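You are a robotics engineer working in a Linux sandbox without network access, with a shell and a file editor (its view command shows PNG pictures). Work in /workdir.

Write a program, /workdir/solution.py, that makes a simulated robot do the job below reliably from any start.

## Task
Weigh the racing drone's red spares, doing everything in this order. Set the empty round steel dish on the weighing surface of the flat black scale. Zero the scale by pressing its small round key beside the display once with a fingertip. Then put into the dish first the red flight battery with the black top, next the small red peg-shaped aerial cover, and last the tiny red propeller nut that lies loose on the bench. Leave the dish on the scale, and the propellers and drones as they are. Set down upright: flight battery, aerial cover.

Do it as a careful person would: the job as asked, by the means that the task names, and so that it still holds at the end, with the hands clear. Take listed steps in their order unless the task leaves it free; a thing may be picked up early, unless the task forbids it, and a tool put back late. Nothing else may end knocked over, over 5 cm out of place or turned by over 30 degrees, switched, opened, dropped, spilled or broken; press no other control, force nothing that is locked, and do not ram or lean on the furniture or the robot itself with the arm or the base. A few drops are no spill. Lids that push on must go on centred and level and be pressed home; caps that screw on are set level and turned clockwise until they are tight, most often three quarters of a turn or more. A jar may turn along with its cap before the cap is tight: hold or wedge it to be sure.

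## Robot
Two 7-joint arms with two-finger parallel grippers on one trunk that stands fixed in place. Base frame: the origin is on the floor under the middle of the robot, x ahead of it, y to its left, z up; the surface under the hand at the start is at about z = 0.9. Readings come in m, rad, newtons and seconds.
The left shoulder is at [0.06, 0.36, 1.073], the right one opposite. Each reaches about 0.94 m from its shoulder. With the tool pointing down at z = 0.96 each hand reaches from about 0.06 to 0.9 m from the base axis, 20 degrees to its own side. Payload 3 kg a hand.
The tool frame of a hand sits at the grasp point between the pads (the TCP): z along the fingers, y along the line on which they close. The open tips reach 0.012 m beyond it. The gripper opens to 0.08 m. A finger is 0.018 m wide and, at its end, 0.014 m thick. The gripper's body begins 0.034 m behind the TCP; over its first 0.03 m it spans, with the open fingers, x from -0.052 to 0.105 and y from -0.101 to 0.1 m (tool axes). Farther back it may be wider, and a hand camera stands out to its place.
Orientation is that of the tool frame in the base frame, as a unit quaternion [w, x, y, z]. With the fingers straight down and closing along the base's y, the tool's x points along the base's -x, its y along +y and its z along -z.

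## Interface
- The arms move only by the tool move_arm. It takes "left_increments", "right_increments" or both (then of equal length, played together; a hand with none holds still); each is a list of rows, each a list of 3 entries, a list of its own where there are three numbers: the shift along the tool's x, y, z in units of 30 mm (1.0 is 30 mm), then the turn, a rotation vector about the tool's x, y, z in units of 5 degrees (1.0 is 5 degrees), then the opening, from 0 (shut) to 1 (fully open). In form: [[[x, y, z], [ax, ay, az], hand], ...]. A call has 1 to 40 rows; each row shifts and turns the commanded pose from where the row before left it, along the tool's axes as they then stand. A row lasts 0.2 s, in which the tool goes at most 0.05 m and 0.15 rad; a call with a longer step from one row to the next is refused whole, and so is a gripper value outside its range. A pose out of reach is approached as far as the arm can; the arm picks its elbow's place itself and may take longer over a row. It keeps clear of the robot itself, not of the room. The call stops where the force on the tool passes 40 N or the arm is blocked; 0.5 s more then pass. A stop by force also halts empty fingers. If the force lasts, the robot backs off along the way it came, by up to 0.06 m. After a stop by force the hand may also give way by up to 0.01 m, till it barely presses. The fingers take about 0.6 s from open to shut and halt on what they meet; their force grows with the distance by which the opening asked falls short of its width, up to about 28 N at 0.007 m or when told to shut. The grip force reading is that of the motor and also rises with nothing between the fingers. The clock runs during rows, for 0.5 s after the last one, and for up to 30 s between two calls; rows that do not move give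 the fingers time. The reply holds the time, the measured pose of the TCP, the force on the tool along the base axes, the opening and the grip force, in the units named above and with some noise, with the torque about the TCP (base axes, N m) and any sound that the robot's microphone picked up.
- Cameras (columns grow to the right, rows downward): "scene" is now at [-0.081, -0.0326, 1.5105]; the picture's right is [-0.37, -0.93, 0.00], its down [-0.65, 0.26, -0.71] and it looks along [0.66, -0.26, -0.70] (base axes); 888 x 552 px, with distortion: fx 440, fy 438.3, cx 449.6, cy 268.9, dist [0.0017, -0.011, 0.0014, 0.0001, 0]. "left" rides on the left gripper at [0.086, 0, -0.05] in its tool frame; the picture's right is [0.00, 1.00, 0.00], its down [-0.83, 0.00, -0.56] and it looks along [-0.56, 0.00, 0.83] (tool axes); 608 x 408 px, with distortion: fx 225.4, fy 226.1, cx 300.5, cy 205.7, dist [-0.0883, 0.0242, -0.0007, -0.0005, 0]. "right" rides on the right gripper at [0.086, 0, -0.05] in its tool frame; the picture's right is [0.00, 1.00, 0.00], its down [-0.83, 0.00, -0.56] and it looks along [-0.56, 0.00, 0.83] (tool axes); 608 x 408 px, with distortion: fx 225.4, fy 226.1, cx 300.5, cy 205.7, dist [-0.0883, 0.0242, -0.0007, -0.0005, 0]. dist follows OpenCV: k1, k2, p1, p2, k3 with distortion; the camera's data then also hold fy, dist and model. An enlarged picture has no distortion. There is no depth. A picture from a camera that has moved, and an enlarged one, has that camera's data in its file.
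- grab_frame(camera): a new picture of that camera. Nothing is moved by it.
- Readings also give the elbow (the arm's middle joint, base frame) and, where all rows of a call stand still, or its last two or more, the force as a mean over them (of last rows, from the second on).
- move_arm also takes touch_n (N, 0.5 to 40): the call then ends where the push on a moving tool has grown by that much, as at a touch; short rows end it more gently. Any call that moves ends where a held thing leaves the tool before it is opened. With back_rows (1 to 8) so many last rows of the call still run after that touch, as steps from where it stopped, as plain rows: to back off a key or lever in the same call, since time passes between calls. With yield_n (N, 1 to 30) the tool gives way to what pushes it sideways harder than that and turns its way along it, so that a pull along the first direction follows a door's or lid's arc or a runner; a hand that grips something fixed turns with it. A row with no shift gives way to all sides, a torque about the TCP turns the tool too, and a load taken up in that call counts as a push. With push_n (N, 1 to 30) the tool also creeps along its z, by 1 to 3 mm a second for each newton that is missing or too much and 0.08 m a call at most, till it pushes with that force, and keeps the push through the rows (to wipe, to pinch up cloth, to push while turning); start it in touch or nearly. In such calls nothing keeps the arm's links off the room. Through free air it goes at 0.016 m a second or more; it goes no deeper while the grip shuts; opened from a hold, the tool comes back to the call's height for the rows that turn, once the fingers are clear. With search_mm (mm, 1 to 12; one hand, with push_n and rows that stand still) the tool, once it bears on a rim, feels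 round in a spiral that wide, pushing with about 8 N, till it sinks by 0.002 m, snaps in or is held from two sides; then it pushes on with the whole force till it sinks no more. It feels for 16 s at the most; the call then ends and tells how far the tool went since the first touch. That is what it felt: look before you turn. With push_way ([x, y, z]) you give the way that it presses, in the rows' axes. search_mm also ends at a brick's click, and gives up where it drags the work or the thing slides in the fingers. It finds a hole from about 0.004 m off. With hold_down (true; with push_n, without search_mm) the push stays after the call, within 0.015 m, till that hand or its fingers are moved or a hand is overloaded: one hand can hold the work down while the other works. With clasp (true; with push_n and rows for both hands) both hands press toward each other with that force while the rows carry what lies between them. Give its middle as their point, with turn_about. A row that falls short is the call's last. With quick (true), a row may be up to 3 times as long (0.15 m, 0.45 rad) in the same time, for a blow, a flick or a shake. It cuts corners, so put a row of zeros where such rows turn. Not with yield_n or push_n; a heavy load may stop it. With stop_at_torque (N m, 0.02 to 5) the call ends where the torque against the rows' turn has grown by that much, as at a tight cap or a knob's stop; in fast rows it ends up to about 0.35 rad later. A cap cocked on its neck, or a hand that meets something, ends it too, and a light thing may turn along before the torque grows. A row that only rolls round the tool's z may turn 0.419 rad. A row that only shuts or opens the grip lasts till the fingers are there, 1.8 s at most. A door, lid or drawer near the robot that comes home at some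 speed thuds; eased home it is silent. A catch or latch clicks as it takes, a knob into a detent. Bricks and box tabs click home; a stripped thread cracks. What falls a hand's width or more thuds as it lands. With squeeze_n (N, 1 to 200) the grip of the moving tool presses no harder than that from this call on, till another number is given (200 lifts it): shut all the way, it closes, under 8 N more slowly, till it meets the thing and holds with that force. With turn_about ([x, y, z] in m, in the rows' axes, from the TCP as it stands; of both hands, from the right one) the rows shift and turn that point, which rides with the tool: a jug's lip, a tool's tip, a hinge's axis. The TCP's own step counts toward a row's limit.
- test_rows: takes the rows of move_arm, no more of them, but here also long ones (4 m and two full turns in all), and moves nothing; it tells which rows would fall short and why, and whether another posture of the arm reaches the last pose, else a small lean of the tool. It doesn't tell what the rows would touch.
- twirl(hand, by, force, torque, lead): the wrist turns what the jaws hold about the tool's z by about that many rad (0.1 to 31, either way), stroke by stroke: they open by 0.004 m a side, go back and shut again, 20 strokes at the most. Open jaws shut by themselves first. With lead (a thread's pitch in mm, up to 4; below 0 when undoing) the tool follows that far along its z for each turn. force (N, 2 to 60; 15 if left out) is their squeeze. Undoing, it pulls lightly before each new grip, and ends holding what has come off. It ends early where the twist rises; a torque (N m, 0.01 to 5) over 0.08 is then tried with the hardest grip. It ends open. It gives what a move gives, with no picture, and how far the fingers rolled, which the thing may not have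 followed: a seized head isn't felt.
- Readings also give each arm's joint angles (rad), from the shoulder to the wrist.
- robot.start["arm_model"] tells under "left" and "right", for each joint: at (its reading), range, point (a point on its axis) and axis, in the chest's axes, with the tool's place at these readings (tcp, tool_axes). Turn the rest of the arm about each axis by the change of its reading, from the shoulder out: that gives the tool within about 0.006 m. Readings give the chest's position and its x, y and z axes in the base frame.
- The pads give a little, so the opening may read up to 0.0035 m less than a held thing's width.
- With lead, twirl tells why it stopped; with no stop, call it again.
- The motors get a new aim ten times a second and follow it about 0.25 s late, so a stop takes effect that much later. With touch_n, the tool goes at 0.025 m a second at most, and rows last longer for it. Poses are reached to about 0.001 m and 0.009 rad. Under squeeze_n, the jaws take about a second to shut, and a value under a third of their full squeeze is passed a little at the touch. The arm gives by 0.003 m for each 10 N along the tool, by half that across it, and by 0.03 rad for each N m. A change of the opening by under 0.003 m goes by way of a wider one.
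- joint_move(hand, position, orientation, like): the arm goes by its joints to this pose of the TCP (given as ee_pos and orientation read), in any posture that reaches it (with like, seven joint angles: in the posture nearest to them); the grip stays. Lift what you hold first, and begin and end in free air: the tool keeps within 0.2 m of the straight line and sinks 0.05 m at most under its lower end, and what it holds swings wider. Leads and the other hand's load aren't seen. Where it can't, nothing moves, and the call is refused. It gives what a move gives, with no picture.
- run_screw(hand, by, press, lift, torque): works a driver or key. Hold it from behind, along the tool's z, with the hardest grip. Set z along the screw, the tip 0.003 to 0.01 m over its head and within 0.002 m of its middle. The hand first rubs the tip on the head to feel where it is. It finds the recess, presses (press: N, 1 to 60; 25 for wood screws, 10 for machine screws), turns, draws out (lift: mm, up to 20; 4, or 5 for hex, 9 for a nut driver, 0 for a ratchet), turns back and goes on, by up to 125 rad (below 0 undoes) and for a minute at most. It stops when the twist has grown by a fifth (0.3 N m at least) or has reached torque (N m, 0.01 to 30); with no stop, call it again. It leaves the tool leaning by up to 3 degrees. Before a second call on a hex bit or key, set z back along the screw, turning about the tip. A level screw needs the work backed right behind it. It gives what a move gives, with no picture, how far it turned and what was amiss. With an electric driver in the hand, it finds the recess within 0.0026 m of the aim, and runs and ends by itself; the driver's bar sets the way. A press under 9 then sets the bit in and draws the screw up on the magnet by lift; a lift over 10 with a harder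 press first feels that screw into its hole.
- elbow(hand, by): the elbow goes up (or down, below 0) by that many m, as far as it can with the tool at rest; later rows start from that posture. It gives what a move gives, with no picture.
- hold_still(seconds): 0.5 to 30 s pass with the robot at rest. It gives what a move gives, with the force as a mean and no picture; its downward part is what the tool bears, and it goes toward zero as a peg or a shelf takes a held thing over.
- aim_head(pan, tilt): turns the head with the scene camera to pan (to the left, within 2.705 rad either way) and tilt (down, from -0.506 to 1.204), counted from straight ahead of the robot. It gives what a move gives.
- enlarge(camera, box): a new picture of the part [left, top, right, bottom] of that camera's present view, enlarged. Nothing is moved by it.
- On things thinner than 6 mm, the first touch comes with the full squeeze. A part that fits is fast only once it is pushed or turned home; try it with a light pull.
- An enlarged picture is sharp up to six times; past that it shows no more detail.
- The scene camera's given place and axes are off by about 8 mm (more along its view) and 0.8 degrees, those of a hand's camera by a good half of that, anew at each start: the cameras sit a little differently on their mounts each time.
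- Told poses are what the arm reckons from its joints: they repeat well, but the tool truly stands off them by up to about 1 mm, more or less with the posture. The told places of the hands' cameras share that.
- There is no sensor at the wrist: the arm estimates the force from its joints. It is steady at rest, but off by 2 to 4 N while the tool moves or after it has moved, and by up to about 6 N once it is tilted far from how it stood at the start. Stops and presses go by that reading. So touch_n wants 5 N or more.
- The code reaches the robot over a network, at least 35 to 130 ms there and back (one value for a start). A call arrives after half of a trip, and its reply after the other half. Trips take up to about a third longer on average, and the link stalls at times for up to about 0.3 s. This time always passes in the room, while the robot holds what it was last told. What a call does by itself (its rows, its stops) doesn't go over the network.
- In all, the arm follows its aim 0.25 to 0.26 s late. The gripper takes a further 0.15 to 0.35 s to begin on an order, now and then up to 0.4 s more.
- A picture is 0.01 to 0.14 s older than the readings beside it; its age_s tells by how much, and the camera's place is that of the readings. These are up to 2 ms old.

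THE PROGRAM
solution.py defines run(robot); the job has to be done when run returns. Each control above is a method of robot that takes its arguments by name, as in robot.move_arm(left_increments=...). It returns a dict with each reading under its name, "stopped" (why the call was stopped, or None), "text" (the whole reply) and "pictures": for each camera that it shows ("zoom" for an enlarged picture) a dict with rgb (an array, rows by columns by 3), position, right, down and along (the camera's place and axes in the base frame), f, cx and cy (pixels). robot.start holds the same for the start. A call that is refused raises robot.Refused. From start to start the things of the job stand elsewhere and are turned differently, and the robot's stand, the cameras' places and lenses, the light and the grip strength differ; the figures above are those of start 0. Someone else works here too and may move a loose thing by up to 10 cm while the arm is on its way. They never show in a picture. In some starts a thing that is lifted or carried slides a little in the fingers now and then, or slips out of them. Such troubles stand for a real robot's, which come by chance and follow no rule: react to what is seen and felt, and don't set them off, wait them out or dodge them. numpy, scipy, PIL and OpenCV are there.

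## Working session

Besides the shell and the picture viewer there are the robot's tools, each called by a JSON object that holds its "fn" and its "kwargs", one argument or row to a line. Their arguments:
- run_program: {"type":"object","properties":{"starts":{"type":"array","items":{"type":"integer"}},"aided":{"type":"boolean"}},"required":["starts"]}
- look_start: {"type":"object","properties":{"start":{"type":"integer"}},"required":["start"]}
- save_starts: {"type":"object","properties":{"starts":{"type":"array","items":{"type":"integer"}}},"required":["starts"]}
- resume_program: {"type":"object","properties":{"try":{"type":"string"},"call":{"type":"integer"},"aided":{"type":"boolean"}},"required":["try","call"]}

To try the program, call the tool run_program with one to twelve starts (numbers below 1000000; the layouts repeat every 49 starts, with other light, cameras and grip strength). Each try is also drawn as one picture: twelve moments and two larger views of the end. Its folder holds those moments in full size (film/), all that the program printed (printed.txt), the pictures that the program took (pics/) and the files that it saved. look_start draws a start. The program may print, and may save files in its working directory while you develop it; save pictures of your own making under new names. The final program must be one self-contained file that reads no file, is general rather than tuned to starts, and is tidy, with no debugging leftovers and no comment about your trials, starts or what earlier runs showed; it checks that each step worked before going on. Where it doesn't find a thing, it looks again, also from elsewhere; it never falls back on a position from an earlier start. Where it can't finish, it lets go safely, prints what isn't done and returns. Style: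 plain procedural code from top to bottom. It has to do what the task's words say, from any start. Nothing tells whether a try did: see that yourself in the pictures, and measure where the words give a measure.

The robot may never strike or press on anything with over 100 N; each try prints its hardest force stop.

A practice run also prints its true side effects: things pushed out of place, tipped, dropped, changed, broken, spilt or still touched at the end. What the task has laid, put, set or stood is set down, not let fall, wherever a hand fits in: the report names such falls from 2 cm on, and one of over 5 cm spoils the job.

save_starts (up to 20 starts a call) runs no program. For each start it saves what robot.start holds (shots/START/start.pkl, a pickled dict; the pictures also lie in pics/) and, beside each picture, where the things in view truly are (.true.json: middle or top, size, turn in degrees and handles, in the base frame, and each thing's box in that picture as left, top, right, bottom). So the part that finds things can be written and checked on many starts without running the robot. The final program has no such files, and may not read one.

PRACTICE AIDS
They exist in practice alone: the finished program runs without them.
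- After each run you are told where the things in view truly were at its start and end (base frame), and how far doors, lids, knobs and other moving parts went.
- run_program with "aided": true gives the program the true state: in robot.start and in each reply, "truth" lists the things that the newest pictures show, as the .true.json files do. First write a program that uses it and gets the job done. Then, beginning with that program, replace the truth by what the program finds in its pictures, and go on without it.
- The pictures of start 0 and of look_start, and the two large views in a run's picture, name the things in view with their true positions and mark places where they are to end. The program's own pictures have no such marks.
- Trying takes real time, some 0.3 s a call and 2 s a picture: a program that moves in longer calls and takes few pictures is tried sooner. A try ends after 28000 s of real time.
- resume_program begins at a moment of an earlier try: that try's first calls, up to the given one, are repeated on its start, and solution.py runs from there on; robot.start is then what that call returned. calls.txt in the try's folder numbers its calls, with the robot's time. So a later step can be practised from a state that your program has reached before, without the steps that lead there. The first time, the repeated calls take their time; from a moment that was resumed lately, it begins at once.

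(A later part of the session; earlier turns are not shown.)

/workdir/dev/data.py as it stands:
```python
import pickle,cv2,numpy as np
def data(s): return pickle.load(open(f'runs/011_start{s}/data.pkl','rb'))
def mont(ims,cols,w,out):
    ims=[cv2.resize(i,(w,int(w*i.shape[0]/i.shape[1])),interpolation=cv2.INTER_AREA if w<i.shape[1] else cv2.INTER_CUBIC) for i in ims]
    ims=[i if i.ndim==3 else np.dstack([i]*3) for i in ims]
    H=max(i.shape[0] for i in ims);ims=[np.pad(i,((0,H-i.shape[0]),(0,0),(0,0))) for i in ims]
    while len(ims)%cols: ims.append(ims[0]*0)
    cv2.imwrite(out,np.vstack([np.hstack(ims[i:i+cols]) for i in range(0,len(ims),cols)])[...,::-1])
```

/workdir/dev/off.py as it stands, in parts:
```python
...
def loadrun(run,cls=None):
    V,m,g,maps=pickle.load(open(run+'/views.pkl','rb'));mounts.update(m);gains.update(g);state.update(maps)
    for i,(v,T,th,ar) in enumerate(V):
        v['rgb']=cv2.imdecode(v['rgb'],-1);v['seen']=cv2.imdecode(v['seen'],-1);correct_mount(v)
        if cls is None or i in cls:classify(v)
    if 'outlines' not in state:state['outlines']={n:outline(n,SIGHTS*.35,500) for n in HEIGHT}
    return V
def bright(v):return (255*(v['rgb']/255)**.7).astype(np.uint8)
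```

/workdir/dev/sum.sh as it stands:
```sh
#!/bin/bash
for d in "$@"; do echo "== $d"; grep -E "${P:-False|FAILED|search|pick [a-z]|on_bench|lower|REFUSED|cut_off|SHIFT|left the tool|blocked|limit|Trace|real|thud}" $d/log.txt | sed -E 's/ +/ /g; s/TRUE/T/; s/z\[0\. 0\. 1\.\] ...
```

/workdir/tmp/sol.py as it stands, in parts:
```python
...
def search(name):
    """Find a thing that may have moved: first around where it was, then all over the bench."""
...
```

{"fn": "run_program", "kwargs": {
  "starts": [35,15,4,17,3,9],
  "aided": true
}}

```text
start 35: the program ran to its end; ended at 598 s after 393 calls; force stops 1, the hardest at 40 N; side effects: none; picture: runs/028_start35/film.png
truly, at the start (base frame, m): steel parts dish middle [0.47, -0.27, 0.921], turned -90.0 degrees; kitchen scale pan top [0.432, 0.01, 0.918], turned 90.0 degrees; kitchen scale tare button middle [0.524, 0.059, 0.919], slid to -0.0 (shut 0.0, open 0.002); flight battery middle [0.665, -0.256, 0.939], turned 167.0 degrees; dish top [0.47, -0.27, 0.914], turned -90.0 degrees; aerial cover middle [0.927, -0.026, 0.914], turned -90.0 degrees; propeller nut middle [0.477, -0.126, 0.903], turned -90.0 degrees; propeller nut middle [0.521, 0.152, 1.072], turned -90.0 degrees; research drone rear right motor middle [0.521, 0.152, 1.054], turned to -0.0 degrees (shut 0.0, open 360.0); propeller nut middle [0.599, -0.375, 0.993], turned -90.0 degrees; large clockwise propeller middle [0.617, -0.383, 0.986], turned -22.0 degrees; propeller nut middle [0.755, 0.252, 1.07], turned -90.0 degrees; survey drone front left motor middle [0.599, -0.375, 0.976], turned to 0.0 degrees (shut 0.0, open 360.0); second research drone front right motor middle [0.755, 0.252, 1.052],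 turned to -0.0 degrees (shut 0.0, open 360.0); propeller nut middle [0.389, -0.392, 0.993], turned -90.0 degrees; large anticlockwise propeller middle [0.372, -0.403, 0.986], turned -150.0 degrees
truly, at the end (base frame, m): steel parts dish middle [0.434, 0.011, 0.939], turned -75.0 degrees; kitchen scale pan top [0.432, 0.01, 0.918], turned 90.0 degrees; flight battery middle [0.408, -0.015, 0.971], turned -145.0 degrees; dish top [0.434, 0.011, 0.932], turned -75.0 degrees; aerial cover middle [0.415, 0.043, 0.946], turned -174.0 degrees; propeller nut middle [0.465, 0.039, 0.935], turned -47.0 degrees; propeller nut middle [0.48, 0.462, 1.072], turned -90.0 degrees; research drone front left motor middle [0.48, 0.462, 1.054], turned to -0.0 degrees (shut 0.0, open 360.0); usb plug middle [0.398, 0.402, 1.019], turned -122.0 degrees; usb plug middle [0.375, 0.386, 1.017], turned -122.0 degrees; usb plug middle [0.362, 0.369, 1.016], turned -122.0 degrees; usb cable middle [0.359, 0.409, 0.997]; propeller nut middle [0.389, -0.392, 0.993], turned -90.0 degrees; propeller nut middle [0.35, 0.233, 1.072], turned -90.0 degrees; large anticlockwise propeller middle [0.372, -0.403, 0.986], turned -150.0 degrees; propeller nut middle [0.645, 0.372, 1.072], turned -90.0 degrees
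truly, parts that move: kitchen scale tare button slides from 0 (shut) to 2 (open) mm: -0 at the start, -0 to 1.5 on the way, -0 at the end; research drone rear right motor turns from 0 (shut) to 360 (open) degrees: -0 at the start, -0 to -0 on the way, -0 at the end; survey drone front left motor turns from 0 (shut) to 360 (open) degrees: 0 at the start, 0 to 0 on the way, 0 at the end; second research drone front right motor turns from 0 (shut) to 360 (open) degrees: -0 at the start, -0 to -0 on the way, -0 at the end; research drone front left motor turns from 0 (shut) to 360 (open) degrees: -0 at the start, -0 to -0 on the way, -0 at the end; survey drone front right motor turns from 0 (shut) to 360 (open) degrees: 0 at the start, 0 to 0 on the way, 0 at the end; research drone front right motor turns from 0 (shut) to 360 (open) degrees: -0 at the start, -0 to -0 on the way, -0 at the end; research drone rear left motor turns from 0 (shut) to 360 (open) degrees: -0 at the start, -0 to -0 on the way, -0 at the end
The cover slipped from the fingers.
The nut slipped from the fingers.
The nut slipped from the fingers.
The nut slipped from the fingers.

start 15: the program ran to its end; ended at 413 s after 267 calls; force stops 0; side effects: aerial mount tipped; aerial mount on the floor; aerial mount was dropped, not set down; aerial cover was let fall 77 cm into its place; picture: runs/028_start15/film.png
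truly, at the start (base frame, m): steel parts dish middle [0.47, -0.22, 0.921], turned -90.0 degrees; kitchen scale pan top [0.432, 0.06, 0.918], turned 90.0 degrees; kitchen scale tare button middle [0.524, 0.109, 0.919], slid to -0.0 (shut 0.0, open 0.002); flight battery middle [0.616, -0.175, 0.939], turned -89.0 degrees; dish top [0.47, -0.22, 0.914], turned -90.0 degrees; aerial cover middle [0.927, 0.024, 0.914], turned -90.0 degrees; propeller nut middle [0.477, -0.076, 0.903], turned -90.0 degrees; propeller nut middle [0.521, 0.202, 1.072], turned -90.0 degrees; research drone rear right motor middle [0.521, 0.202, 1.054], turned to -0.0 degrees (shut 0.0, open 360.0); propeller nut middle [0.599, -0.325, 0.993], turned -90.0 degrees; large clockwise propeller middle [0.617, -0.333, 0.986], turned -22.0 degrees; survey drone front left motor middle [0.599, -0.325, 0.976], turned to 0.0 degrees (shut 0.0, open 360.0); propeller nut middle [0.389, -0.342, 0.993], turned -90.0 degrees; propeller nut middle [0.755, 0.302, 1.07], turned -90.0 degrees; large anticlockwise propeller middle [0.372, -0.353, 0.986], turned -150.0 degrees; second research drone front right motor middle [0.755, 0.302, 1.052], turned to -0.0 degrees (shut 0.0, open 360.0)
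truly, at the end (base frame, m): steel parts dish middle [0.47, -0.22, 0.921], turned -90.0 degrees; kitchen scale pan top [0.432, 0.06, 0.918], turned 90.0 degrees; kitchen scale tare button middle [0.524, 0.109, 0.919], slid to -0.0 (shut 0.0, open 0.002); flight battery middle [0.616, -0.175, 0.939], turned -89.0 degrees; dish top [0.47, -0.22, 0.914], turned -90.0 degrees; propeller nut middle [0.477, -0.076, 0.903], turned -90.0 degrees; propeller nut middle [0.48, 0.512, 1.072], turned -90.0 degrees; research drone front left motor middle [0.48, 0.512, 1.054], turned to 0.0 degrees (shut 0.0, open 360.0); usb plug middle [0.398, 0.452, 1.019], turned -122.0 degrees; propeller nut middle [0.35, 0.283, 1.072], turned -88.0 degrees; usb plug middle [0.375, 0.436, 1.017], turned -122.0 degrees; usb plug middle [0.362, 0.419, 1.016], turned -122.0 degrees; research drone front right motor middle [0.35, 0.283, 1.054], turned to 1.7 degrees (shut 0.0, open 360.0); usb cable middle [0.359, 0.459, 0.997]; usb cable middle [0.337, 0.395, 1.006]; research drone middle [0.498, 0.357, 1.032], turned -90.0 degrees
truly, parts that move: kitchen scale tare button slides from 0 (shut) to 2 (open) mm: -0 at the start, -0 to -0 on the way, -0 at the end; research drone rear right motor turns from 0 (shut) to 360 (open) degrees: -0 at the start, -0 to -0 on the way, -0 at the end; survey drone front left motor turns from 0 (shut) to 360 (open) degrees: 0 at the start, 0 to 0 on the way, 0 at the end; second research drone front right motor turns from 0 (shut) to 360 (open) degrees: -0 at the start, -0 to -0 on the way, -0 at the end; survey drone front right motor turns from 0 (shut) to 360 (open) degrees: 0 at the start, 0 to 0 on the way, 0 at the end; research drone front left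 motor turns from 0 (shut) to 360 (open) degrees: -0 at the start, -0 to -0 on the way, 0 at the end; research drone front right motor turns from 0 (shut) to 360 (open) degrees: -0 at the start, -0 to 1.7 on the way, 1.7 at the end; research drone rear left motor turns from 0 (shut) to 360 (open) degrees: -0 at the start, -0 to -0 on the way, -0 at the end
The cover slipped from the fingers.
Stopped because the cover is nowhere to be seen. Not done: dish onto the scale, zeroing, battery into the dish, cover into the dish, nut into the dish.

start 4: the program ran to its end; ended at 390 s after 262 calls; force stops 0; side effects: none; picture: runs/028_start4/film.png
truly, at the start (base frame, m): steel parts dish middle [0.37, -0.22, 0.921], turned -90.0 degrees; kitchen scale pan top [0.332, 0.06, 0.918], turned 90.0 degrees; kitchen scale tare button middle [0.424, 0.109, 0.919], slid to -0.0 (shut 0.0, open 0.002); flight battery middle [0.535, -0.259, 0.939], turned 69.0 degrees; dish top [0.37, -0.22, 0.914], turned -90.0 degrees; aerial cover middle [0.827, 0.024, 0.914], turned -90.0 degrees; propeller nut middle [0.377, -0.076, 0.903], turned -90.0 degrees; propeller nut middle [0.421, 0.199, 1.072], turned -90.0 degrees; propeller nut middle [0.499, -0.325, 0.993], turned -90.0 degrees; large clockwise propeller middle [0.517, -0.333, 0.986], turned -22.0 degrees; research drone rear right motor middle [0.421, 0.199, 1.054], turned to -0.0 degrees (shut 0.0, open 360.0); survey drone front left motor middle [0.499, -0.325, 0.976], turned to 0.0 degrees (shut 0.0, open 360.0); propeller nut middle [0.813, -0.208, 0.936], turned -90.0 degrees; sensor frame middle [0.715, -0.593, 0.953], turned -90.0 degrees; propeller nut middle [0.637, -0.159, 0.936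], turned -90.0 degrees; far racing drone rear right motor middle [0.813, -0.208, 0.919], turned to -0.0 degrees (shut 0.0, open 360.0)
truly, at the end (base frame, m): steel parts dish middle [0.33, 0.061, 0.939], turned -78.0 degrees; kitchen scale pan top [0.332, 0.06, 0.918], turned 90.0 degrees; kitchen scale tare button middle [0.424, 0.109, 0.919], slid to -0.0 (shut 0.0, open 0.002); flight battery middle [0.31, 0.033, 0.971], turned 121.0 degrees; dish top [0.33, 0.061, 0.932], turned -78.0 degrees; aerial cover middle [0.308, 0.09, 0.946], turned -152.0 degrees; propeller nut middle [0.383, 0.51, 1.072], turned -90.0 degrees; research drone front left motor middle [0.383, 0.51, 1.054], turned to 0.0 degrees (shut 0.0, open 360.0); propeller nut middle [0.546, 0.419, 1.072], turned -90.0 degrees; research drone rear left motor middle [0.546, 0.419, 1.054], turned to 0.0 degrees (shut 0.0, open 360.0); usb plug middle [0.3, 0.451, 1.019], turned -122.0 degrees; research drone middle [0.4, 0.355, 1.032], turned -90.0 degrees; usb plug middle [0.277, 0.435, 1.017], turned -122.0 degrees; propeller nut middle [0.251, 0.282, 1.072], turned -90.0 degrees; usb plug middle [0.264, 0.418, 1.016], turned -122.0 degrees; propeller nut middle [0.421, 0.199, 1.072], turned -90.0 degrees
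truly, parts that move: kitchen scale tare button slides from 0 (shut) to 2 (open) mm: -0 at the start, -0 to 1.5 on the way, -0 at the end; research drone rear right motor turns from 0 (shut) to 360 (open) degrees: -0 at the start, -0 to -0 on the way, -0 at the end; survey drone front left motor turns from 0 (shut) to 360 (open) degrees: 0 at the start, 0 to 0 on the way, 0 at the end; far racing drone rear right motor turns from 0 (shut) to 360 (open) degrees: -0 at the start, -0 to -0 on the way, -0 at the end; research drone front left motor turns from 0 (shut) to 360 (open) degrees: 0 at the start, 0 to 0 on the way, 0 at the end; research drone rear left motor turns from 0 (shut) to 360 (open) degrees: 0 at the start, 0 to 0 on the way, 0 at the end; research drone front right motor turns from 0 (shut) to 360 (open) degrees: 0 at the start, 0 to 0 on the way, 0 at the end; second research drone front right motor turns from 0 (shut) to 360 (open) degrees: -0 at the start, -0 to -0 on the way, -0 at the end

start 17: the program ran to its end; ended at 628 s after 351 calls; force stops 28, the hardest at 69 N; side effects: aerial mount tipped; quad m2 nut was pushed out of place; aerial mount was dropped, not set down; aerial cover was let fall 12 cm into its place; picture: runs/028_start17/film.png
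truly, at the start (base frame, m): steel parts dish middle [0.388, -0.217, 0.921], turned 3.0 degrees; kitchen scale pan top [0.382, 0.06, 0.918], turned 90.0 degrees; kitchen scale tare button middle [0.474, 0.108, 0.919], slid to -0.0 (shut 0.0, open 0.002); flight battery middle [0.563, -0.218, 0.939], turned 146.0 degrees; dish top [0.388, -0.217, 0.914], turned 3.0 degrees; aerial cover middle [0.877, 0.023, 0.914], turned -90.0 degrees; propeller nut middle [0.427, -0.076, 0.903], turned -90.0 degrees; propeller nut middle [0.471, 0.201, 1.072], turned -90.0 degrees; propeller nut middle [0.548, -0.325, 0.993], turned -90.0 degrees; research drone rear right motor middle [0.471, 0.201, 1.054], turned to -0.0 degrees (shut 0.0, open 360.0); large clockwise propeller middle [0.566, -0.333, 0.986], turned -22.0 degrees; survey drone front left motor middle [0.548, -0.325, 0.976], turned to 0.0 degrees (shut 0.0, open 360.0); survey drone middle [0.461, -0.479, 1.004], turned -90.0 degrees; propeller nut middle [0.339, -0.343, 0.993], turned -90.0 degrees; large anticlockwise propeller middle [0.322, -0.353, 0.986], turned -150.0 degrees; propeller nut middle [0.3, 0.283, 1.072], turned -90.0 degrees
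truly, at the end (base frame, m): steel parts dish middle [0.379, 0.062, 0.939], turned 29.0 degrees; kitchen scale pan top [0.382, 0.06, 0.918], turned 90.0 degrees; kitchen scale tare button middle [0.474, 0.108, 0.919], slid to -0.0 (shut 0.0, open 0.002); flight battery middle [0.361, 0.039, 0.971], turned -178.0 degrees; dish top [0.379, 0.062, 0.932], turned 29.0 degrees; aerial cover middle [0.359, 0.243, 0.91], turned 150.0 degrees; propeller nut middle [0.427, -0.076, 0.903], turned -90.0 degrees; research drone front left motor middle [0.404, 0.503, 1.054], turned to 0.0 degrees (shut 0.0, open 360.0); research drone rear left motor middle [0.589, 0.469, 1.054], turned to 0.0 degrees (shut 0.0, open 360.0); propeller nut middle [0.353, 0.245, 1.072], turned 75.0 degrees; usb plug middle [0.321, 0.378, 1.016], turned -104.0 degrees; research drone middle [0.47, 0.362, 1.032], turned -72.0 degrees; research drone front right motor middle [0.353, 0.245, 1.054], turned to 147.1 degrees (shut 0.0, open 360.0); usb cable middle [0.305, 0.347, 1.006]; survey drone middle [0.461, -0.479, 1.004], turned -90.0 degrees; propeller nut middle [0.541, 0.221, 1.072], turned -72.0 degrees
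truly, parts that move: kitchen scale tare button slides from 0 (shut) to 2 (open) mm: -0 at the start, -0 to 2 on the way, -0 at the end; research drone rear right motor turns from 0 (shut) to 360 (open) degrees: -0 at the start, -0 to -0 on the way, 0 at the end; survey drone front left motor turns from 0 (shut) to 360 (open) degrees: 0 at the start, 0 to 0 on the way, 0 at the end; research drone front left motor turns from 0 (shut) to 360 (open) degrees: -0 at the start, -0 to -0 on the way, 0 at the end; research drone rear left motor turns from 0 (shut) to 360 (open) degrees: -0 at the start, -0 to -0 on the way, 0 at the end; research drone front right motor turns from 0 (shut) to 360 (open) degrees: -0 at the start, -0 to 159.4 on the way, 147.1 at the end; second research drone front right motor turns from 0 (shut) to 360 (open) degrees: -0 at the start, -0 to -0 on the way, -0 at the end; far racing drone front left motor turns from 0 (shut) to 360 (open) degrees: -0 at the start, -0 to -0 on the way, -0 at the end
The cover slipped from the fingers.
Stopped because the cover does not get to its place. Not done: cover into the dish, nut into the dish.

start 3: the program ran to its end; ended at 386 s after 250 calls; force stops 0; side effects: none; picture: runs/028_start3/film.png
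truly, at the start (base frame, m): steel parts dish middle [0.419, -0.131, 0.921], turned 171.0 degrees; kitchen scale pan top [0.432, 0.11, 0.918], turned 90.0 degrees; kitchen scale tare button middle [0.524, 0.158, 0.919], slid to -0.0 (shut 0.0, open 0.002); flight battery middle [0.653, -0.2, 0.939], turned 148.0 degrees; dish top [0.419, -0.131, 0.914], turned 171.0 degrees; aerial cover middle [0.927, 0.073, 0.914], turned -90.0 degrees; propeller nut middle [0.477, -0.026, 0.903], turned -90.0 degrees; propeller nut middle [0.521, 0.251, 1.072], turned -90.0 degrees; research drone rear right motor middle [0.521, 0.251, 1.054], turned to -0.0 degrees (shut 0.0, open 360.0); propeller nut middle [0.598, -0.275, 0.993], turned -90.0 degrees; large clockwise propeller middle [0.616, -0.283, 0.986], turned -22.0 degrees; survey drone front left motor middle [0.598, -0.275, 0.976], turned to 0.0 degrees (shut 0.0, open 360.0); propeller nut middle [0.389, -0.293, 0.993], turned -90.0 degrees; large anticlockwise propeller middle [0.372, -0.303, 0.986], turned -150.0 degrees; survey drone front right motor middle [0.389, -0.293, 0.976], turned to 0.0 degrees (shut 0.0, open 360.0); propeller nut middle [0.755, 0.352, 1.07], turned -90.0 degrees
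truly, at the end (base frame, m): steel parts dish middle [0.437, 0.111, 0.939], turned 178.0 degrees; kitchen scale pan top [0.432, 0.11, 0.918], turned 90.0 degrees; kitchen scale tare button middle [0.524, 0.158, 0.919], slid to -0.0 (shut 0.0, open 0.002); flight battery middle [0.423, 0.081, 0.971], turned -179.0 degrees; dish top [0.437, 0.111, 0.932], turned 178.0 degrees; aerial cover middle [0.42, 0.141, 0.946], turned -104.0 degrees; propeller nut middle [0.473, 0.096, 0.935], turned -79.0 degrees; propeller nut middle [0.48, 0.562, 1.072], turned -90.0 degrees; propeller nut middle [0.35, 0.333, 1.072], turned -90.0 degrees; research drone front left motor middle [0.48, 0.562, 1.054], turned to -0.0 degrees (shut 0.0, open 360.0); research drone front right motor middle [0.35, 0.333, 1.054], turned to -0.0 degrees (shut 0.0, open 360.0); usb plug middle [0.398, 0.502, 1.019], turned -122.0 degrees; usb plug middle [0.375, 0.486, 1.017], turned -122.0 degrees; usb plug middle [0.362, 0.469, 1.016], turned -122.0 degrees; usb cable middle [0.337, 0.445, 1.006]; research drone middle [0.499, 0.407, 1.032], turned -90.0 degrees
truly, parts that move: kitchen scale tare button slides from 0 (shut) to 2 (open) mm: -0 at the start, -0 to 1.5 on the way, -0 at the end; research drone rear right motor turns from 0 (shut) to 360 (open) degrees: -0 at the start, -0 to -0 on the way, -0 at the end; survey drone front left motor turns from 0 (shut) to 360 (open) degrees: 0 at the start, 0 to 0 on the way, 0 at the end; survey drone front right motor turns from 0 (shut) to 360 (open) degrees: 0 at the start, 0 to 0 on the way, 0 at the end; research drone front left motor turns from 0 (shut) to 360 (open) degrees: -0 at the start, -0 to -0 on the way, -0 at the end; research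 drone front right motor turns from 0 (shut) to 360 (open) degrees: -0 at the start, -0 to -0 on the way, -0 at the end; research drone rear left motor turns from 0 (shut) to 360 (open) degrees: -0 at the start, -0 to -0 on the way, -0 at the end; second research drone front right motor turns from 0 (shut) to 360 (open) degrees: -0 at the start, -0 to -0 on the way, -0 at the end

start 9: the program ran to its end; ended at 374 s after 249 calls; force stops 0; side effects: none; picture: runs/028_start9/film.png
truly, at the start (base frame, m): steel parts dish middle [0.42, -0.22, 0.921], turned -90.0 degrees; kitchen scale pan top [0.382, 0.06, 0.918], turned 90.0 degrees; kitchen scale tare button middle [0.474, 0.109, 0.919], slid to -0.0 (shut 0.0, open 0.002); flight battery middle [0.555, -0.222, 0.939], turned 21.0 degrees; dish top [0.42, -0.22, 0.914], turned -90.0 degrees; aerial cover middle [0.877, 0.024, 0.914], turned -90.0 degrees; propeller nut middle [0.427, -0.076, 0.903], turned -90.0 degrees; propeller nut middle [0.471, 0.202, 1.072], turned -90.0 degrees; research drone rear right motor middle [0.471, 0.202, 1.054], turned to -0.0 degrees (shut 0.0, open 360.0); propeller nut middle [0.549, -0.325, 0.993], turned -90.0 degrees; large clockwise propeller middle [0.567, -0.333, 0.986], turned -22.0 degrees; survey drone front left motor middle [0.549, -0.325, 0.976], turned to 0.0 degrees (shut 0.0, open 360.0); survey drone middle [0.461, -0.478, 1.004], turned -90.0 degrees; propeller nut middle [0.3, 0.283, 1.072], turned -90.0 degrees; propeller nut middle [0.705, 0.302, 1.07], turned -90.0 degrees; propeller nut middle [0.339, -0.342, 0.993], turned -90.0 degrees
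truly, at the end (base frame, m): steel parts dish middle [0.385, 0.064, 0.939], turned -62.0 degrees; kitchen scale pan top [0.382, 0.06, 0.918], turned 90.0 degrees; kitchen scale tare button middle [0.474, 0.109, 0.919], slid to -0.0 (shut 0.0, open 0.002); flight battery middle [0.366, 0.036, 0.971], turned 60.0 degrees; dish top [0.385, 0.064, 0.932], turned -62.0 degrees; aerial cover middle [0.378, 0.099, 0.946], turned -179.0 degrees; propeller nut middle [0.417, 0.05, 0.935], turned -79.0 degrees; propeller nut middle [0.43, 0.512, 1.072], turned -90.0 degrees; research drone front left motor middle [0.43, 0.512, 1.054], turned to -0.0 degrees (shut 0.0, open 360.0); usb plug middle [0.348, 0.452, 1.019], turned -122.0 degrees; usb plug middle [0.325, 0.436, 1.017], turned -122.0 degrees; research drone rear left motor middle [0.595, 0.422, 1.054], turned to -0.0 degrees (shut 0.0, open 360.0); propeller nut middle [0.3, 0.283, 1.072], turned -90.0 degrees; usb plug middle [0.312, 0.419, 1.016], turned -122.0 degrees; research drone middle [0.448, 0.357, 1.032], turned -90.0 degrees; research drone front right motor middle [0.3, 0.283, 1.054], turned to -0.0 degrees (shut 0.0, open 360.0)
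truly, parts that move: kitchen scale tare button slides from 0 (shut) to 2 (open) mm: -0 at the start, -0 to 1.5 on the way, -0 at the end; research drone rear right motor turns from 0 (shut) to 360 (open) degrees: -0 at the start, -0 to -0 on the way, -0 at the end; survey drone front left motor turns from 0 (shut) to 360 (open) degrees: 0 at the start, 0 to 0 on the way, 0 at the end; research drone front left motor turns from 0 (shut) to 360 (open) degrees: -0 at the start, -0 to -0 on the way, -0 at the end; research drone rear left motor turns from 0 (shut) to 360 (open) degrees: -0 at the start, -0 to -0 on the way, -0 at the end; research drone front right motor turns from 0 (shut) to 360 (open) degrees: -0 at the start, -0 to -0 on the way, -0 at the end; second research drone front right motor turns from 0 (shut) to 360 (open) degrees: -0 at the start, -0 to -0 on the way, -0 at the end; far racing drone front left motor turns from 0 (shut) to 360 (open) degrees: -0 at the start, -0 to -0 on the way, -0 at the end
```

```bash
cd /workdir && for s in 15; do grep -vE "accept -> (scale|dish|battery|nut)" runs/028_start$s/log.txt | sed -E 's/ +/ /g; s/\(the readings.*//; s/; the commanded.*//' | awk '/plan_transfer -> cover/{f=1} f' | head -50 | cut -c1-210; done
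```

```text
 102 plan_transfer -> cover -1.21 of -1.16
 102 pick cover l [0.9205, 0.0253, 0.9225] y170 l52 b9 s80 [77 7 6 29 21 36 3 6]
 102 route -> None level 1.328 corners 2 [133 91 75 4 4 9 5 26]
 133 #104 m l [0.4206, 0.4502, 1.3279] y-50 l-0 b0 s0 sw-1 q4 1.91 gap 0.0384 F [-0.3, -0.4, -0.6] 
 135 #105 j l [0.5182, 0.4556, 1.3129] y-66 l-17 b1 s0 sw-4 q4 1.79 gap 0.0384 F [-0.3, 0.6, 1.0] 
 136 #106 j l [0.6148, 0.4631, 1.2911] y-75 l-28 b9 s-5 sw-2 q4 1.67 gap 0.0384 F [-0.9, -1.4, -0.6] 
 137 #107 j l [0.7036, 0.4688, 1.2659] y-81 l-29 b22 s-2 sw6 q4 1.54 gap 0.0384 F [-0.7, -1.5, -0.2] 
 138 #108 j l [0.7814, 0.4617, 1.2486] y-91 l-22 b36 s5 sw16 q4 1.43 gap 0.0384 F [-0.9, -0.7, -0.5] 
 140 #109 j l [0.8459, 0.4273, 1.2481] y-112 l-1 b47 s17 sw30 q4 1.31 gap 0.0384 F [-1.9, -0.9, -0.5] 
 141 #110 j l [0.8921, 0.351, 1.2676] y-146 l33 b47 s30 sw44 q4 1.19 gap 0.0384 F [-2.5, 2.3, 0.4] 
 142 #111 j l [0.9094, 0.2197, 1.2906] y-175 l60 b33 s46 sw62 q4 1.07 gap 0.0384 F [-2.2, 0.0, -1.1] 
 143 #112 j l [0.881, 0.0408, 1.2987] y166 l76 b12 s63 sw80 q4 0.95 gap 0.0384 F [-1.9, -1.3, -2.6] 
 144 #113 j l [0.8925, 0.0319, 1.2529] y166 l73 b12 s80 sw80 q4 0.92 gap 0.0384 F [-2.1, -0.6, -0.3] 
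 145 #114 j l [0.9019, 0.0255, 1.2047] y167 l70 b11 s80 sw79 q4 0.89 gap 0.0384 F [-3.2, -0.7, -0.3] 
 146 #115 j l [0.91, 0.0215, 1.1573] y167 l67 b11 s81 sw82 q4 0.85 gap 0.0384 F [-2.1, -1.1, 0.4] 
 147 #116 j l [0.9152, 0.0199, 1.1069] y168 l64 b10 s81 sw81 q4 0.83 gap 0.0384 F [-2.4, -0.3, 0.0] 
 148 #117 j l [0.9194, 0.0218, 1.0565] y169 l61 b10 s81 sw80 q4 0.80 gap 0.0384 F [-3.2, 0.3, 0.0] 
 149 #118 j l [0.9204, 0.0251, 1.0061] y169 l58 b10 s80 sw79 q4 0.78 gap 0.0384 F [-2.7, -0.3, -0.9] 
 149 travel -> ok
 150 snap -> view 34 left
 150 accept -> cover True 0.86 [0.927 0.023 0.914] z[0. 0. 1.] yaw 0 TRUE [0.927, 0.024, 0.914] yaw -90.0 tilt 0 foot 0.9
 151 #121 j l [0.9204, 0.0246, 0.9957] y169 l57 b10 s80 sw79 q4 0.76 gap 0.0384 F [-2.1, -2.0, -0.7] 
 152 #122 j l [0.9217, 0.0247, 0.986] y169 l56 b9 s80 sw79 q4 0.73 gap 0.0384 F [-1.9, -0.3, 0.7] 
 152 #123 j l [0.9216, 0.0247, 0.9747] y169 l55 b9 s80 sw79 q4 0.72 gap 0.0384 F [-2.0, 0.2, 0.6] 
 153 #124 j l [0.9219, 0.0251, 0.9646] y170 l55 b9 s80 sw79 q4 0.70 gap 0.0384 F [-2.7, -0.9, 0.2] 
 154 #125 j l [0.9216, 0.0243, 0.9548] y170 l54 b9 s80 sw79 q4 0.68 gap 0.0384 F [-1.6, -0.6, -0.1] 
 155 snap -> view 35 left
 155 accept -> cover True 0.89 [0.927 0.024 0.914] z[0. 0. 1.] yaw 0 TRUE [0.927, 0.024, 0.914] yaw -90.0 tilt 0 foot 0.9
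 156 #128 j l [0.9216, 0.0247, 0.9438] y170 l54 b9 s80 sw80 q4 0.65 gap 0.0384 F [-2.3, -0.7, -0.4] 
 157 #129 j l [0.9205, 0.0239, 0.9338] y170 l53 b9 s80 sw79 q4 0.64 gap 0.0384 F [-2.2, -1.8, 1.1] 
 158 #130 j l [0.9197, 0.024, 0.9222] y170 l52 b9 s80 sw80 q4 0.62 gap 0.0384 F [-0.9, -0.1, 0.9] 
 158 SHIFT aerial cover [0.927, 0.024, 0.914] [0.927, 0.02, 0.915] 2
 159 #131 m l [0.9196, 0.0243, 0.9221] y170 l52 b8 s80 sw80 q4 0.62 gap 0.0204 F [-1.0, -0.3, 1.3] 
 160 #132 j l [0.92, 0.0251, 0.9321] y170 l53 b8 s80 sw79 q4 0.65 gap 0.0202 F [-2.4, 0.4, -2.0] 
 161 #133 j l [0.92, 0.0241, 0.9431] y170 l53 b9 s80 sw78 q4 0.67 gap 0.0202 F [-1.7, -0.8, 0.3] 
 161 pick -> True
 161 put on_bench
 161 route -> cover level 1.052 corners 2 [106 52 57 41 44 43 19 35]
 162 #134 j l [0.921, 0.0234, 0.9797] y170 l55 b9 s80 sw84 q4 0.73 gap 0.0202 F [-1.4, 0.2, 0.0] 
 163 #135 j l [0.9194, 0.0239, 1.0159] y169 l58 b10 s80 sw81 q4 0.79 gap 0.0202 F [-3.7, -0.8, -0.7] 
 164 #136 j l [0.9174, 0.0267, 1.0512] y169 l60 b10 s80 sw79 q4 0.84 gap 0.0202 F [-2.8, -0.6, -1.5] 
 165 #137 j l [0.9244, 0.0614, 1.05] y-178 l54 b28 s80 sw75 q4 0.89 gap 0.0202 F [-3.5, 0.2, -1.8] 
 167 #138 j l [0.9289, 0.0922, 1.0452] y-159 l42 b43 s74 sw72 q4 0.94 gap 0.0202 F [-3.2, -1.4, -0.8] 
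 168 #139 j l [0.9299, 0.1167, 1.0364] y-130 l19 b53 s68 sw61 q4 0.98 gap 0.0202 F [-2.2, -0.9, 0.6] 
 170 #140 j l [0.9275, 0.1351, 1.0261] y-94 l-11 b52 s63 sw58 q4 1.03 gap 0.0202 F [-2.2, -0.8, -1.5] 
 171 #141 j l [0.9228, 0.147, 1.0155] y-66 l-33 b43 s57 sw52 q4 1.07 gap 0.0202 F [-2.6, -0.2, 0.0] 
 172 #142 j l [0.9154, 0.153, 1.0038] y-49 l-44 b28 s51 sw46 q4 1.12 gap 0.0202 F [-0.3, -0.6, 1.2] 
 173 #143 j l [0.909, 0.1537, 0.9958] y-40 l-47 b17 s46 sw44 q4 1.16 gap 0.0 F [-0.9, -0.3, -1.9] stopped (left hand): the held thing left the tool
 173 travel -> FAILED l [0.6896, -0.0735, 0.947] y110 l52 b8 s0
 173 put -> False
```

```bash
cd /workdir && for s in 17 35; do echo == $s; grep -vE "accept -> (scale|dish|battery|nut)" runs/028_start$s/log.txt | sed -E 's/ +/ /g; s/\(the readings.*//; s/; the commanded.*//' | awk '/plan_transfer -> cover/{f=1} f' | head -42 | cut -c1-210; done
```

```text
== 17
 232 plan_transfer -> cover 0.44 of 0.44
 232 pick cover r [0.8745, 0.0213, 0.926] y-163 l35 b-4 s1 [109 79 67 73 58 47 12 5]
 232 route -> None level 1.067 corners 2 [116 125 92 126 113 107 64 44]
 235 #154 m r [0.3617, 0.0403, 1.0665] y92 l10 b0 s0 sw-39 q4 2.07 gap 0.0377 F [0.1, 1.9, 0.7] 
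 239 #155 j r [0.4262, 0.072, 1.0682] y105 l5 b-1 s0 sw-0 q4 1.96 gap 0.0377 F [-1.3, 1.1, -1.6] 
 240 #156 j r [0.495, 0.0961, 1.0656] y118 l3 b-5 s0 sw0 q4 1.81 gap 0.0377 F [-0.5, -0.5, 0.2] 
 241 #157 j r [0.5652, 0.1091, 1.0618] y131 l3 b-10 s0 sw0 q4 1.67 gap 0.0377 F [-0.9, 0.3, -0.6] 
 242 #158 j r [0.6348, 0.1121, 1.0556] y145 l7 b-14 s0 sw-0 q4 1.51 gap 0.0377 F [-2.9, 0.2, -1.2] 
 244 #159 j r [0.7023, 0.1036, 1.0459] y159 l14 b-17 s0 sw-0 q4 1.37 gap 0.0377 F [-0.6, -0.2, -1.3] 
 245 #160 j r [0.7661, 0.0862, 1.0344] y173 l23 b-17 s0 sw0 q4 1.23 gap 0.0377 F [-0.1, 0.2, 1.3] 
 246 #161 j r [0.8254, 0.0577, 1.0223] y-174 l32 b-12 s1 sw3 q4 1.07 gap 0.0377 F [0.3, -0.2, 0.0] 
 247 #162 j r [0.8747, 0.0219, 1.009] y-163 l40 b-4 s1 sw1 q4 0.94 gap 0.0377 F [-0.5, 2.1, 0.2] 
 248 #163 m r [0.8757, 0.0213, 1.0092] y-163 l40 b-5 s1 sw1 q4 0.93 gap 0.0377 F [-1.3, 1.2, -0.6] 
 248 travel -> ok
 249 snap -> view 46 right
 249 accept -> cover True 0.82 [0.874 0.022 0.914] z[0. 0. 1.] yaw 0 TRUE [0.877, 0.023, 0.914] yaw -90.0 tilt 0 foot 0.9
 252 #166 m r [0.8759, 0.0217, 0.9587] y-162 l37 b-4 s1 sw0 q4 0.86 gap 0.0377 F [0.2, 0.4, 2.1] 
 254 snap -> view 47 right
 254 accept -> cover True 0.76 [0.876 0.022 0.914] z[0. 0. 1.] yaw 0 TRUE [0.877, 0.023, 0.914] yaw -90.0 tilt 0 foot 0.9
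 256 #169 m r [0.8749, 0.0221, 0.9259] y-163 l35 b-4 s1 sw-0 q4 0.80 gap 0.0377 F [1.3, -1.3, 0.7] 
 258 #170 m r [0.875, 0.0221, 0.9259] y-162 l35 b-4 s1 sw-0 q4 0.79 gap 0.019 F [1.6, -1.5, 0.3] 
 259 #171 m r [0.8762, 0.0228, 0.9458] y-162 l36 b-4 s1 sw-0 q4 0.81 gap 0.019 F [0.7, -0.5, -0.8] 
 259 pick -> True
 259 put in_dish
 259 route -> cover level 1.090 corners 3 [123 170 124 146 104 39 16 27]
 260 #172 j r [0.8774, 0.0231, 0.9936] y-162 l38 b-4 s1 sw-1 q4 0.87 gap 0.019 F [0.7, -0.5, 0.0] 
 261 #173 j r [0.8748, 0.0222, 1.0432] y-162 l42 b-5 s1 sw-1 q4 0.95 gap 0.019 F [0.0, -1.6, 0.0] 
 262 #174 j r [0.87, 0.0193, 1.0902] y-162 l45 b-5 s1 sw4 q4 1.01 gap 0.019 F [-0.1, -0.9, 0.7] 
 263 #175 j r [0.8465, 0.0095, 1.0936] y-162 l45 b-5 s1 sw3 q4 1.23 gap 0.019 F [2.0, -0.4, -1.1] 
 264 #176 j r [0.8162, -0.0048, 1.0934] y-162 l45 b-5 s1 sw1 q4 1.45 gap 0.019 F [2.3, -0.7, 1.6] 
 266 #177 j r [0.7791, -0.0221, 1.0904] y-162 l45 b-5 s1 sw-1 q4 1.67 gap 0.0177 F [-0.2, -0.4, -0.5] 
 267 #178 j r [0.7268, 0.0306, 1.0782] y-168 l36 b-10 s1 sw0 q4 1.69 gap 0.0177 F [0.9, -1.2, 0.6] 
 268 #179 j r [0.6708, 0.071, 1.0672] y-177 l27 b-12 s1 sw3 q4 1.71 gap 0.0177 F [2.0, 1.3, 0.7] 
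 269 #180 j r [0.612, 0.0989, 1.0601] y174 l21 b-10 s1 sw-0 q4 1.74 gap 0.0177 F [1.0, -0.2, 0.6] 
 270 #181 j r [0.5545, 0.1157, 1.0566] y164 l17 b-6 s0 sw-0 q4 1.76 gap 0.0177 F [1.8, -0.2, 0.7] 
 272 #182 j r [0.498, 0.1222, 1.0572] y154 l18 b-3 s0 sw-0 q4 1.79 gap 0.0177 F [1.0, 1.6, -1.3] 
 273 #183 j r [0.4469, 0.1199, 1.0633] y143 l21 b1 s0 sw1 q4 1.80 gap 0.0177 F [0.7, 1.6, 0.9] 
 274 #184 j r [0.4002, 0.1116, 1.0738] y133 l28 b0 s0 sw1 q4 1.83 gap 0.0177 F [3.1, 0.7, -1.8] 
 275 #185 j r [0.3579, 0.0968, 1.0902] y122 l35 b-4 s0 sw0 q4 1.85 gap 0.0177 F [0.6, -1.0, 0.2] 
 277 #186 m r [0.3575, 0.0972, 1.0319] y123 l35 b-4 s0 sw0 q4 1.93 gap 0.0 F [-0.5, 2.1, 0.7] stopped in row 5 (right hand): the held thing left the tool
 277 travel -> FAILED r [0.3577, 0.097, 0.9829] y123 l35 b-4 s0
 277 put -> False
== 35
 237 plan_transfer -> cover -0.31 of -0.00
 237 plan_transfer -> cover -0.00 of -0.00
 237 pick cover r [0.9248, -0.0268, 0.9258] y-155 l52 b7 s-0 [131 61 21 18 21 21 10 5]
 237 route -> None level 1.068 corners 2 [144 106 76 79 70 79 57 48]
 240 #170 m r [0.4108, -0.0074, 1.0683] y121 l0 b0 s0 sw-11 q4 2.23 gap 0.0378 F [0.5, 0.1, -1.9] 
 240 SHIFT flight battery [0.411, -0.009, 0.971] [0.408, -0.015, 0.971] 0
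 244 #171 j r [0.5, 0.0282, 1.0759] y133 l1 b-8 s0 sw-0 q4 2.04 gap 0.0378 F [-0.3, 0.5, -2.0] 
 246 #172 j r [0.5881, 0.0514, 1.0771] y146 l6 b-15 s-0 sw2 q4 1.84 gap 0.0378 F [-0.9, 0.8, -1.8] 
 247 #173 j r [0.6746, 0.0616, 1.0731] y160 l16 b-19 s-0 sw0 q4 1.64 gap 0.0378 F [-1.3, 0.8, -0.7] 
 248 #174 j r [0.7537, 0.0582, 1.0635] y175 l27 b-19 s-0 sw-1 q4 1.44 gap 0.0378 F [-2.0, 1.2, -0.9] 
 249 #175 j r [0.8231, 0.0414, 1.0484] y-173 l39 b-14 s-0 sw-2 q4 1.25 gap 0.0378 F [-1.8, 1.1, -0.2] 
 250 #176 j r [0.882, 0.0115, 1.0303] y-162 l49 b-5 s-0 sw0 q4 1.06 gap 0.0378 F [-2.0, 3.2, -0.5] 
 252 #177 j r [0.9246, -0.0268, 1.0096] y-156 l57 b7 s-0 sw-1 q4 0.86 gap 0.0378 F [-3.1, 3.6, 0.5] 
 252 #178 m r [0.9246, -0.0267, 1.0084] y-156 l57 b7 s-0 sw-1 q4 0.86 gap 0.0378 F [-2.6, 3.0, 0.2] 
 252 travel -> ok
 253 snap -> view 52 right
 253 accept -> cover True 0.84 [ 0.928 -0.027 0.914] z[0. 0. 1.] yaw 0 TRUE [0.927, -0.026, 0.914] yaw -90.0 tilt 0 foot 0.9
 256 #181 m r [0.9269, -0.0281, 0.9586] y-156 l54 b7 s-0 sw-2 q4 0.75 gap 0.0378 F [-1.7, 1.7, 0.4] 
 257 snap -> view 53 right
 257 accept -> cover True 0.88 [ 0.928 -0.027 0.914] z[0. 0. 1.] yaw 0 TRUE [0.927, -0.026, 0.914] yaw -90.0 tilt 0 foot 0.9
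 259 #184 m r [0.9252, -0.0278, 0.9255] y-155 l52 b7 s-0 sw-3 q4 0.69 gap 0.0378 F [-2.4, 1.8, 0.3] 
 261 #185 m r [0.9255, -0.0279, 0.9266] y-155 l52 b7 s-0 sw-3 q4 0.69 gap 0.0192 F [-1.2, 2.1, 1.7] 
 262 #186 m r [0.9257, -0.0275, 0.9458] y-156 l54 b7 s-0 sw-3 q4 0.74 gap 0.0 F [-1.9, 1.9, -1.3] 
 262 pick -> False
 262 search cover
 262 route -> None level 0.970 corners 2 [141 95 63 56 52 54 40 9]
 263 #187 m r [0.9256, -0.0274, 0.9485] y-155 l54 b7 s-0 sw-3 q4 0.74 gap 0.0 F [-2.1, 2.3, -0.9] stopped in row 2 (right hand): the held thing left the tool
 263 route -> None level 0.973 corners 2 [142 96 65 58 54 56 41 12]
 264 #188 m r [0.9256, -0.0274, 0.9716] y-156 l55 b7 s-0 sw-2 q4 0.80 gap 0.0 F [-2.0, 2.3, -0.5] 
 265 #189 j r [0.902, -0.0314, 0.9822] y-162 l47 b2 s-0 sw1 q4 1.02 gap 0.0 F [-1.3, 2.3, -0.6] 
 266 #190 j r [0.8674, -0.0452, 0.9916] y-170 l41 b0 s-0 sw1 q4 1.23 gap 0.0 F [-1.4, 0.9, -0.8] 
 267 #191 j r [0.8241, -0.0695, 1.0001] y180 l35 b-0 s-0 sw-1 q4 1.43 gap 0.0 F [-0.6, 1.4, -0.9] 
 268 #192 m r [0.8242, -0.0694, 0.9996] y180 l35 b-0 s0 sw-0 q4 1.43 gap 0.0 F [-1.0, 1.6, -1.0] 
 268 travel -> ok
 269 snap -> view 54 right
 269 route -> None level 1.000 corners 2 [170 227 171 106 174 126 61 36]
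 271 #195 m r [0.8236, -0.0719, 1.0003] y160 l35 b0 s0 sw5 q4 1.32 gap 0.0 F [0.1, 1.4, 0.2] 
 271 travel -> ok
 272 snap -> view 55 right
 272 route -> None level 1.000 corners 2 [170 227 170 113 181 132 69 35]
 275 #198 m r [0.7973, -0.077, 1.0191] y-160 l15 b0 s0 sw-10 q4 1.27 gap 0.0 F [0.7, 0.6, -1.8] 
 275 travel -> ok
```

```bash
cd /workdir && python - <<'E'
import glob,re,numpy as np
for f in sorted(glob.glob('runs/0[12]*_start*/log.txt')):
    out=[]
    seen=set()
    for l in open(f):
        m=re.search(r'HELD (\w+) \[(.*?)\] TRUE \[(.*?)\] yaw \S+ tilt (\S+)',l)
        if m:
            a=np.array(m[2].split(),float); b=np.array(m[3].split(','),float)
            d=np.round(1000*(b-a)).astype(int)
            if abs(d).max()>3 or float(m[4])>8: out.append('%s%s t%s'%(m[1][:3],d.tolist(),m[4]))
    p=open(f.replace('log.txt','printed.txt')).read()
    sl=re.findall(r'The (\w+) slipped',p)
    print(f[5:-8],out,sl)
E
```

```text
013_start17 [] ['dish']
013_start5 [] []
014_start0 ['dis[-2, 0, -4] t4'] []
014_start10 ['bat[-1, -4, 3] t0'] []
014_start12 [] []
014_start3 [] []
014_start35 ['dis[-1, -6, -2] t2'] []
014_start4 ['bat[-1, 7, 3] t0'] ['battery']
014_start5 [] ['nut']
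014_start6 [] []
015_start0 ['bat[4, -2, 3] t0', 'nut[0, -1, 4] t15'] []
015_start10 [] []
015_start12 [] []
015_start3 [] []
015_start4 ['nut[4, -2, 0] t0'] ['nut']
015_start5 [] []
020_start12 ['dis[-4, 0, -1] t1', 'dis[-4, 4, -2] t1', 'nut[-96, 205, 112] t0'] []
020_start15 ['dis[-1, -2, -5] t2'] []
020_start35 ['bat[1, -4, 3] t0'] ['nut', 'nut']
020_start4 ['dis[2, 4, 0] t1', 'bat[-5, 2, 2] t0'] ['battery']
026_start1 [] []
026_start12 [] []
026_start23 [] []
026_start25 [] []
026_start35 ['dis[-5, -1, -1] t1', 'cov[-2, -1, 0] t12'] ['nut', 'nut']
026_start8 ['dis[-4, -2, -3] t3'] []
028_start15 [] ['cover']
028_start17 [] ['cover']
028_start3 ['dis[4, 1, -1] t3', 'nut[-3, 1, 2] t22'] []
028_start35 ['nut[3, 1, 0] t179'] ['cover', 'nut', 'nut', 'nut']
028_start4 [] []
028_start9 [] []
```

```bash
cd /workdir && cat dev/off.py | head -60; cat dev/m7.py; ls runs/028_start17/ runs/028_start17/pics | head -30
```

```text
import pickle,sys,time,glob
src=''.join(open(f).read() for f in sorted(glob.glob('src/[a-y]_*.py')))
open('tmp/sol.py','w').write(src);sys.path.insert(0,'tmp')
from sol import *
import sol
from data import mont
np.set_printoptions(precision=3,suppress=True,linewidth=220)
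NAME={'scale':'kitchen scale','dish':'steel parts dish','battery':'flight battery','cover':'aerial cover','nut':'propeller nut'}
GAP={'survey':.08,'aerial':.04,'flight':.07,'kitchen':0,'propeller':.03,'steel':.03}
def load(s,run='012'):
    D=pickle.load(open(f'runs/{run}_start{s}/data.pkl','rb'));mounts.update(pickle.load(open(f'tmp/mount2_{s}.pkl','rb')))
    V=[make_view(c,p) for t,c,p,T in D]
    for c in mounts:gains[c]=white_balance([v for v,d in zip(V,D) if v['camera']==c and d[0][:4] in('head','surv')])
    for v,d in zip(V,D):
        classify(v)
        if v['camera']!='scene':
            R=v['axes']@np.array([[0,1,0],[-.829,0,-.559],[-.559,0,.829]]);mask_fingers(v,v['position']-R@[.086,0,-.05],R,.004 if run=='012' else GAP[d[0].split()[0]])
    if 'outlines' not in state:t=time.time();state['outlines']={n:outline(n,SIGHTS*.35,500) for n in HEIGHT};print('outlines',time.time()-t)
    return D,V
def true(T,n):
    t=T[NAME[n]];R=spin(t['yaw']-(90 if n=='scale' else 0));p=np.r_[t['centre'][:2],t['foot_top_z'][0]]
    return p-(R@[0,.0033,0] if n=='battery' else 0),R
def err(T,n,f):
    if f[1] is None:return 'none'
    p,R=true(T,n);a=np.degrees(np.arctan2(*(R.T@f[2])[1::-1,0]));a=(a+90)%180-90 if n=='battery' else a if n=='scale' else 0
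    return '%s %.2f/%.2f (%.1f %.1f) %s%s'%(n[:4],f[0],sorted([0]+[g[0] for g in state['fits']])[-2],*((f[1]-p)[:2]*1000),'%.1fd'%a if a else '',' LYING' if f[2][2,2]<.9 else '')
COL={RED:(255,0,0),DARK:(0,0,255),PALE:(255,255,255),GREEN:(0,255,0),GLOSSY:(0,0,255),STEEL:(0,255,255),EDGE:(255,0,255)}
def overlay(v,n,p,R,size=300):
    X=p+R@(UP*HEIGHT[n]/2);u=project(v,X);k=1.4*np.hypot(RADIUS[n],HEIGHT[n]/2)*v['lens'][0,0]/((X-v['eye'])@v['matrix'][2])/(size/2)
    M=np.array([[k,0,u[0]-size/2*k],[0,k,u[1]-size/2*k]]);im=cv2.warpAffine((255*(v['rgb']/255)**.7).astype(np.uint8),M,(size,size),flags=cv2.WARP_INVERSE_MAP|cv2.INTER_CUBIC)
    P,c=outline(n,((v['eye']-p)@R)[None],5000)
    for q,cc in zip(((project(v,p+P[0]@R.T)-u)/k+size/2).astype(int),c[0]):
        if cc in COL and q.min()>=0 and q.max()<size:im[q[1],q[0]]=COL[cc]
    return im
def loadrun(run,cls=None):
    V,m,g,maps=pickle.load(open(run+'/views.pkl','rb'));mounts.update(m);gains.update(g);state.update(maps)
    for i,(v,T,th,ar) in enumerate(V):
        v['rgb']=cv2.imdecode(v['rgb'],-1);v['seen']=cv2.imdecode(v['seen'],-1);correct_mount(v)
        if cls is None or i in cls:classify(v)
    if 'outlines' not in state:state['outlines']={n:outline(n,SIGHTS*.35,500) for n in HEIGHT}
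    return V
def bright(v):return (255*(v['rgb']/255)**.7).astype(np.uint8)
from off import *
import re
def d(h,n,st):
    y, b, l = Rotation.from_matrix(st[1] @ np.diag([-1., 1, -1])).as_euler('ZXY', degrees=True)
    q=posture(h,*st)[0]
    return '%s %s y%.0f l%.0f b%.0f s%.0f q4 %.2f q7 %.2f %s'%(h[0],st[0],y,l,b,st[2],q[3],q[6],np.round(1000*clearances(h,q,OPENING[n]-.003,n,ground(n,st[0])[2])).astype(int)[1:])
for r in ['015_start12','020_start12','020_start15','020_start35','015_start3']:
    V=loadrun('runs/'+r,[]);things.clear();things.update(V[30][2]);map_clutter()
    m,h,st=all_grasps('cover')[0];print(r,'%.2f short %.4f'%(m,norm((st[0]-things['cover'][0])[:2])),d(h,'cover',st))
for r in ['020_start12','020_start15','020_start35','015_start3','020_start4','015_start0','015_start5']:
    L=open(f'runs/{r}/log.txt').read().split('pick nut')[1];i=int(re.search(r'view (\d+)',L)[1])
    V=loadrun('runs/'+r,[]);things.clear();things.update(V[30][2]);map_clutter();things.update(V[i][2])
    G=all_grasps('nut');m,h,st=plan_transfer('nut',G,in_dish('nut'));m2,s2=plan_place(h,'nut',held_as('nut',st),st,in_dish('nut'))
    print(r,'%.2f/%.2f'%(m,G[0][0]),d(h,'nut',st),'\n              ->',d(h,'nut',s2))
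runs/028_start17/:
calls.txt
film
film.png
log.txt
pics
printed.txt
solution.py
views.pkl

runs/028_start17/pics:
000_left.json
000_left.png
000_right.json
000_right.png
000_scene.json
000_scene.png
005_scene.json
005_scene.png
006_zoom.json
006_zoom.png
009_left.json
009_left.png
013_left.json
013_left.png
016_left.json
016_left.png
020_left.json
020_left.png
023_left.json
```

```bash
cd /workdir && cat > tmp/v.py <<'E'
import sys;sys.path.insert(0,'dev')
from off import *
V=loadrun('runs/028_start17',[])
a=[bright(V[i][0]) for i in (46,47)]
V=loadrun('runs/028_start15',[])
b=[bright(V[i][0]) for i in (34,35)]
cv2.imwrite('tmp/a.png',np.vstack([np.hstack(a),np.hstack(b)])[...,::-1])
E
python tmp/v.py
```

```text
(no output)
```

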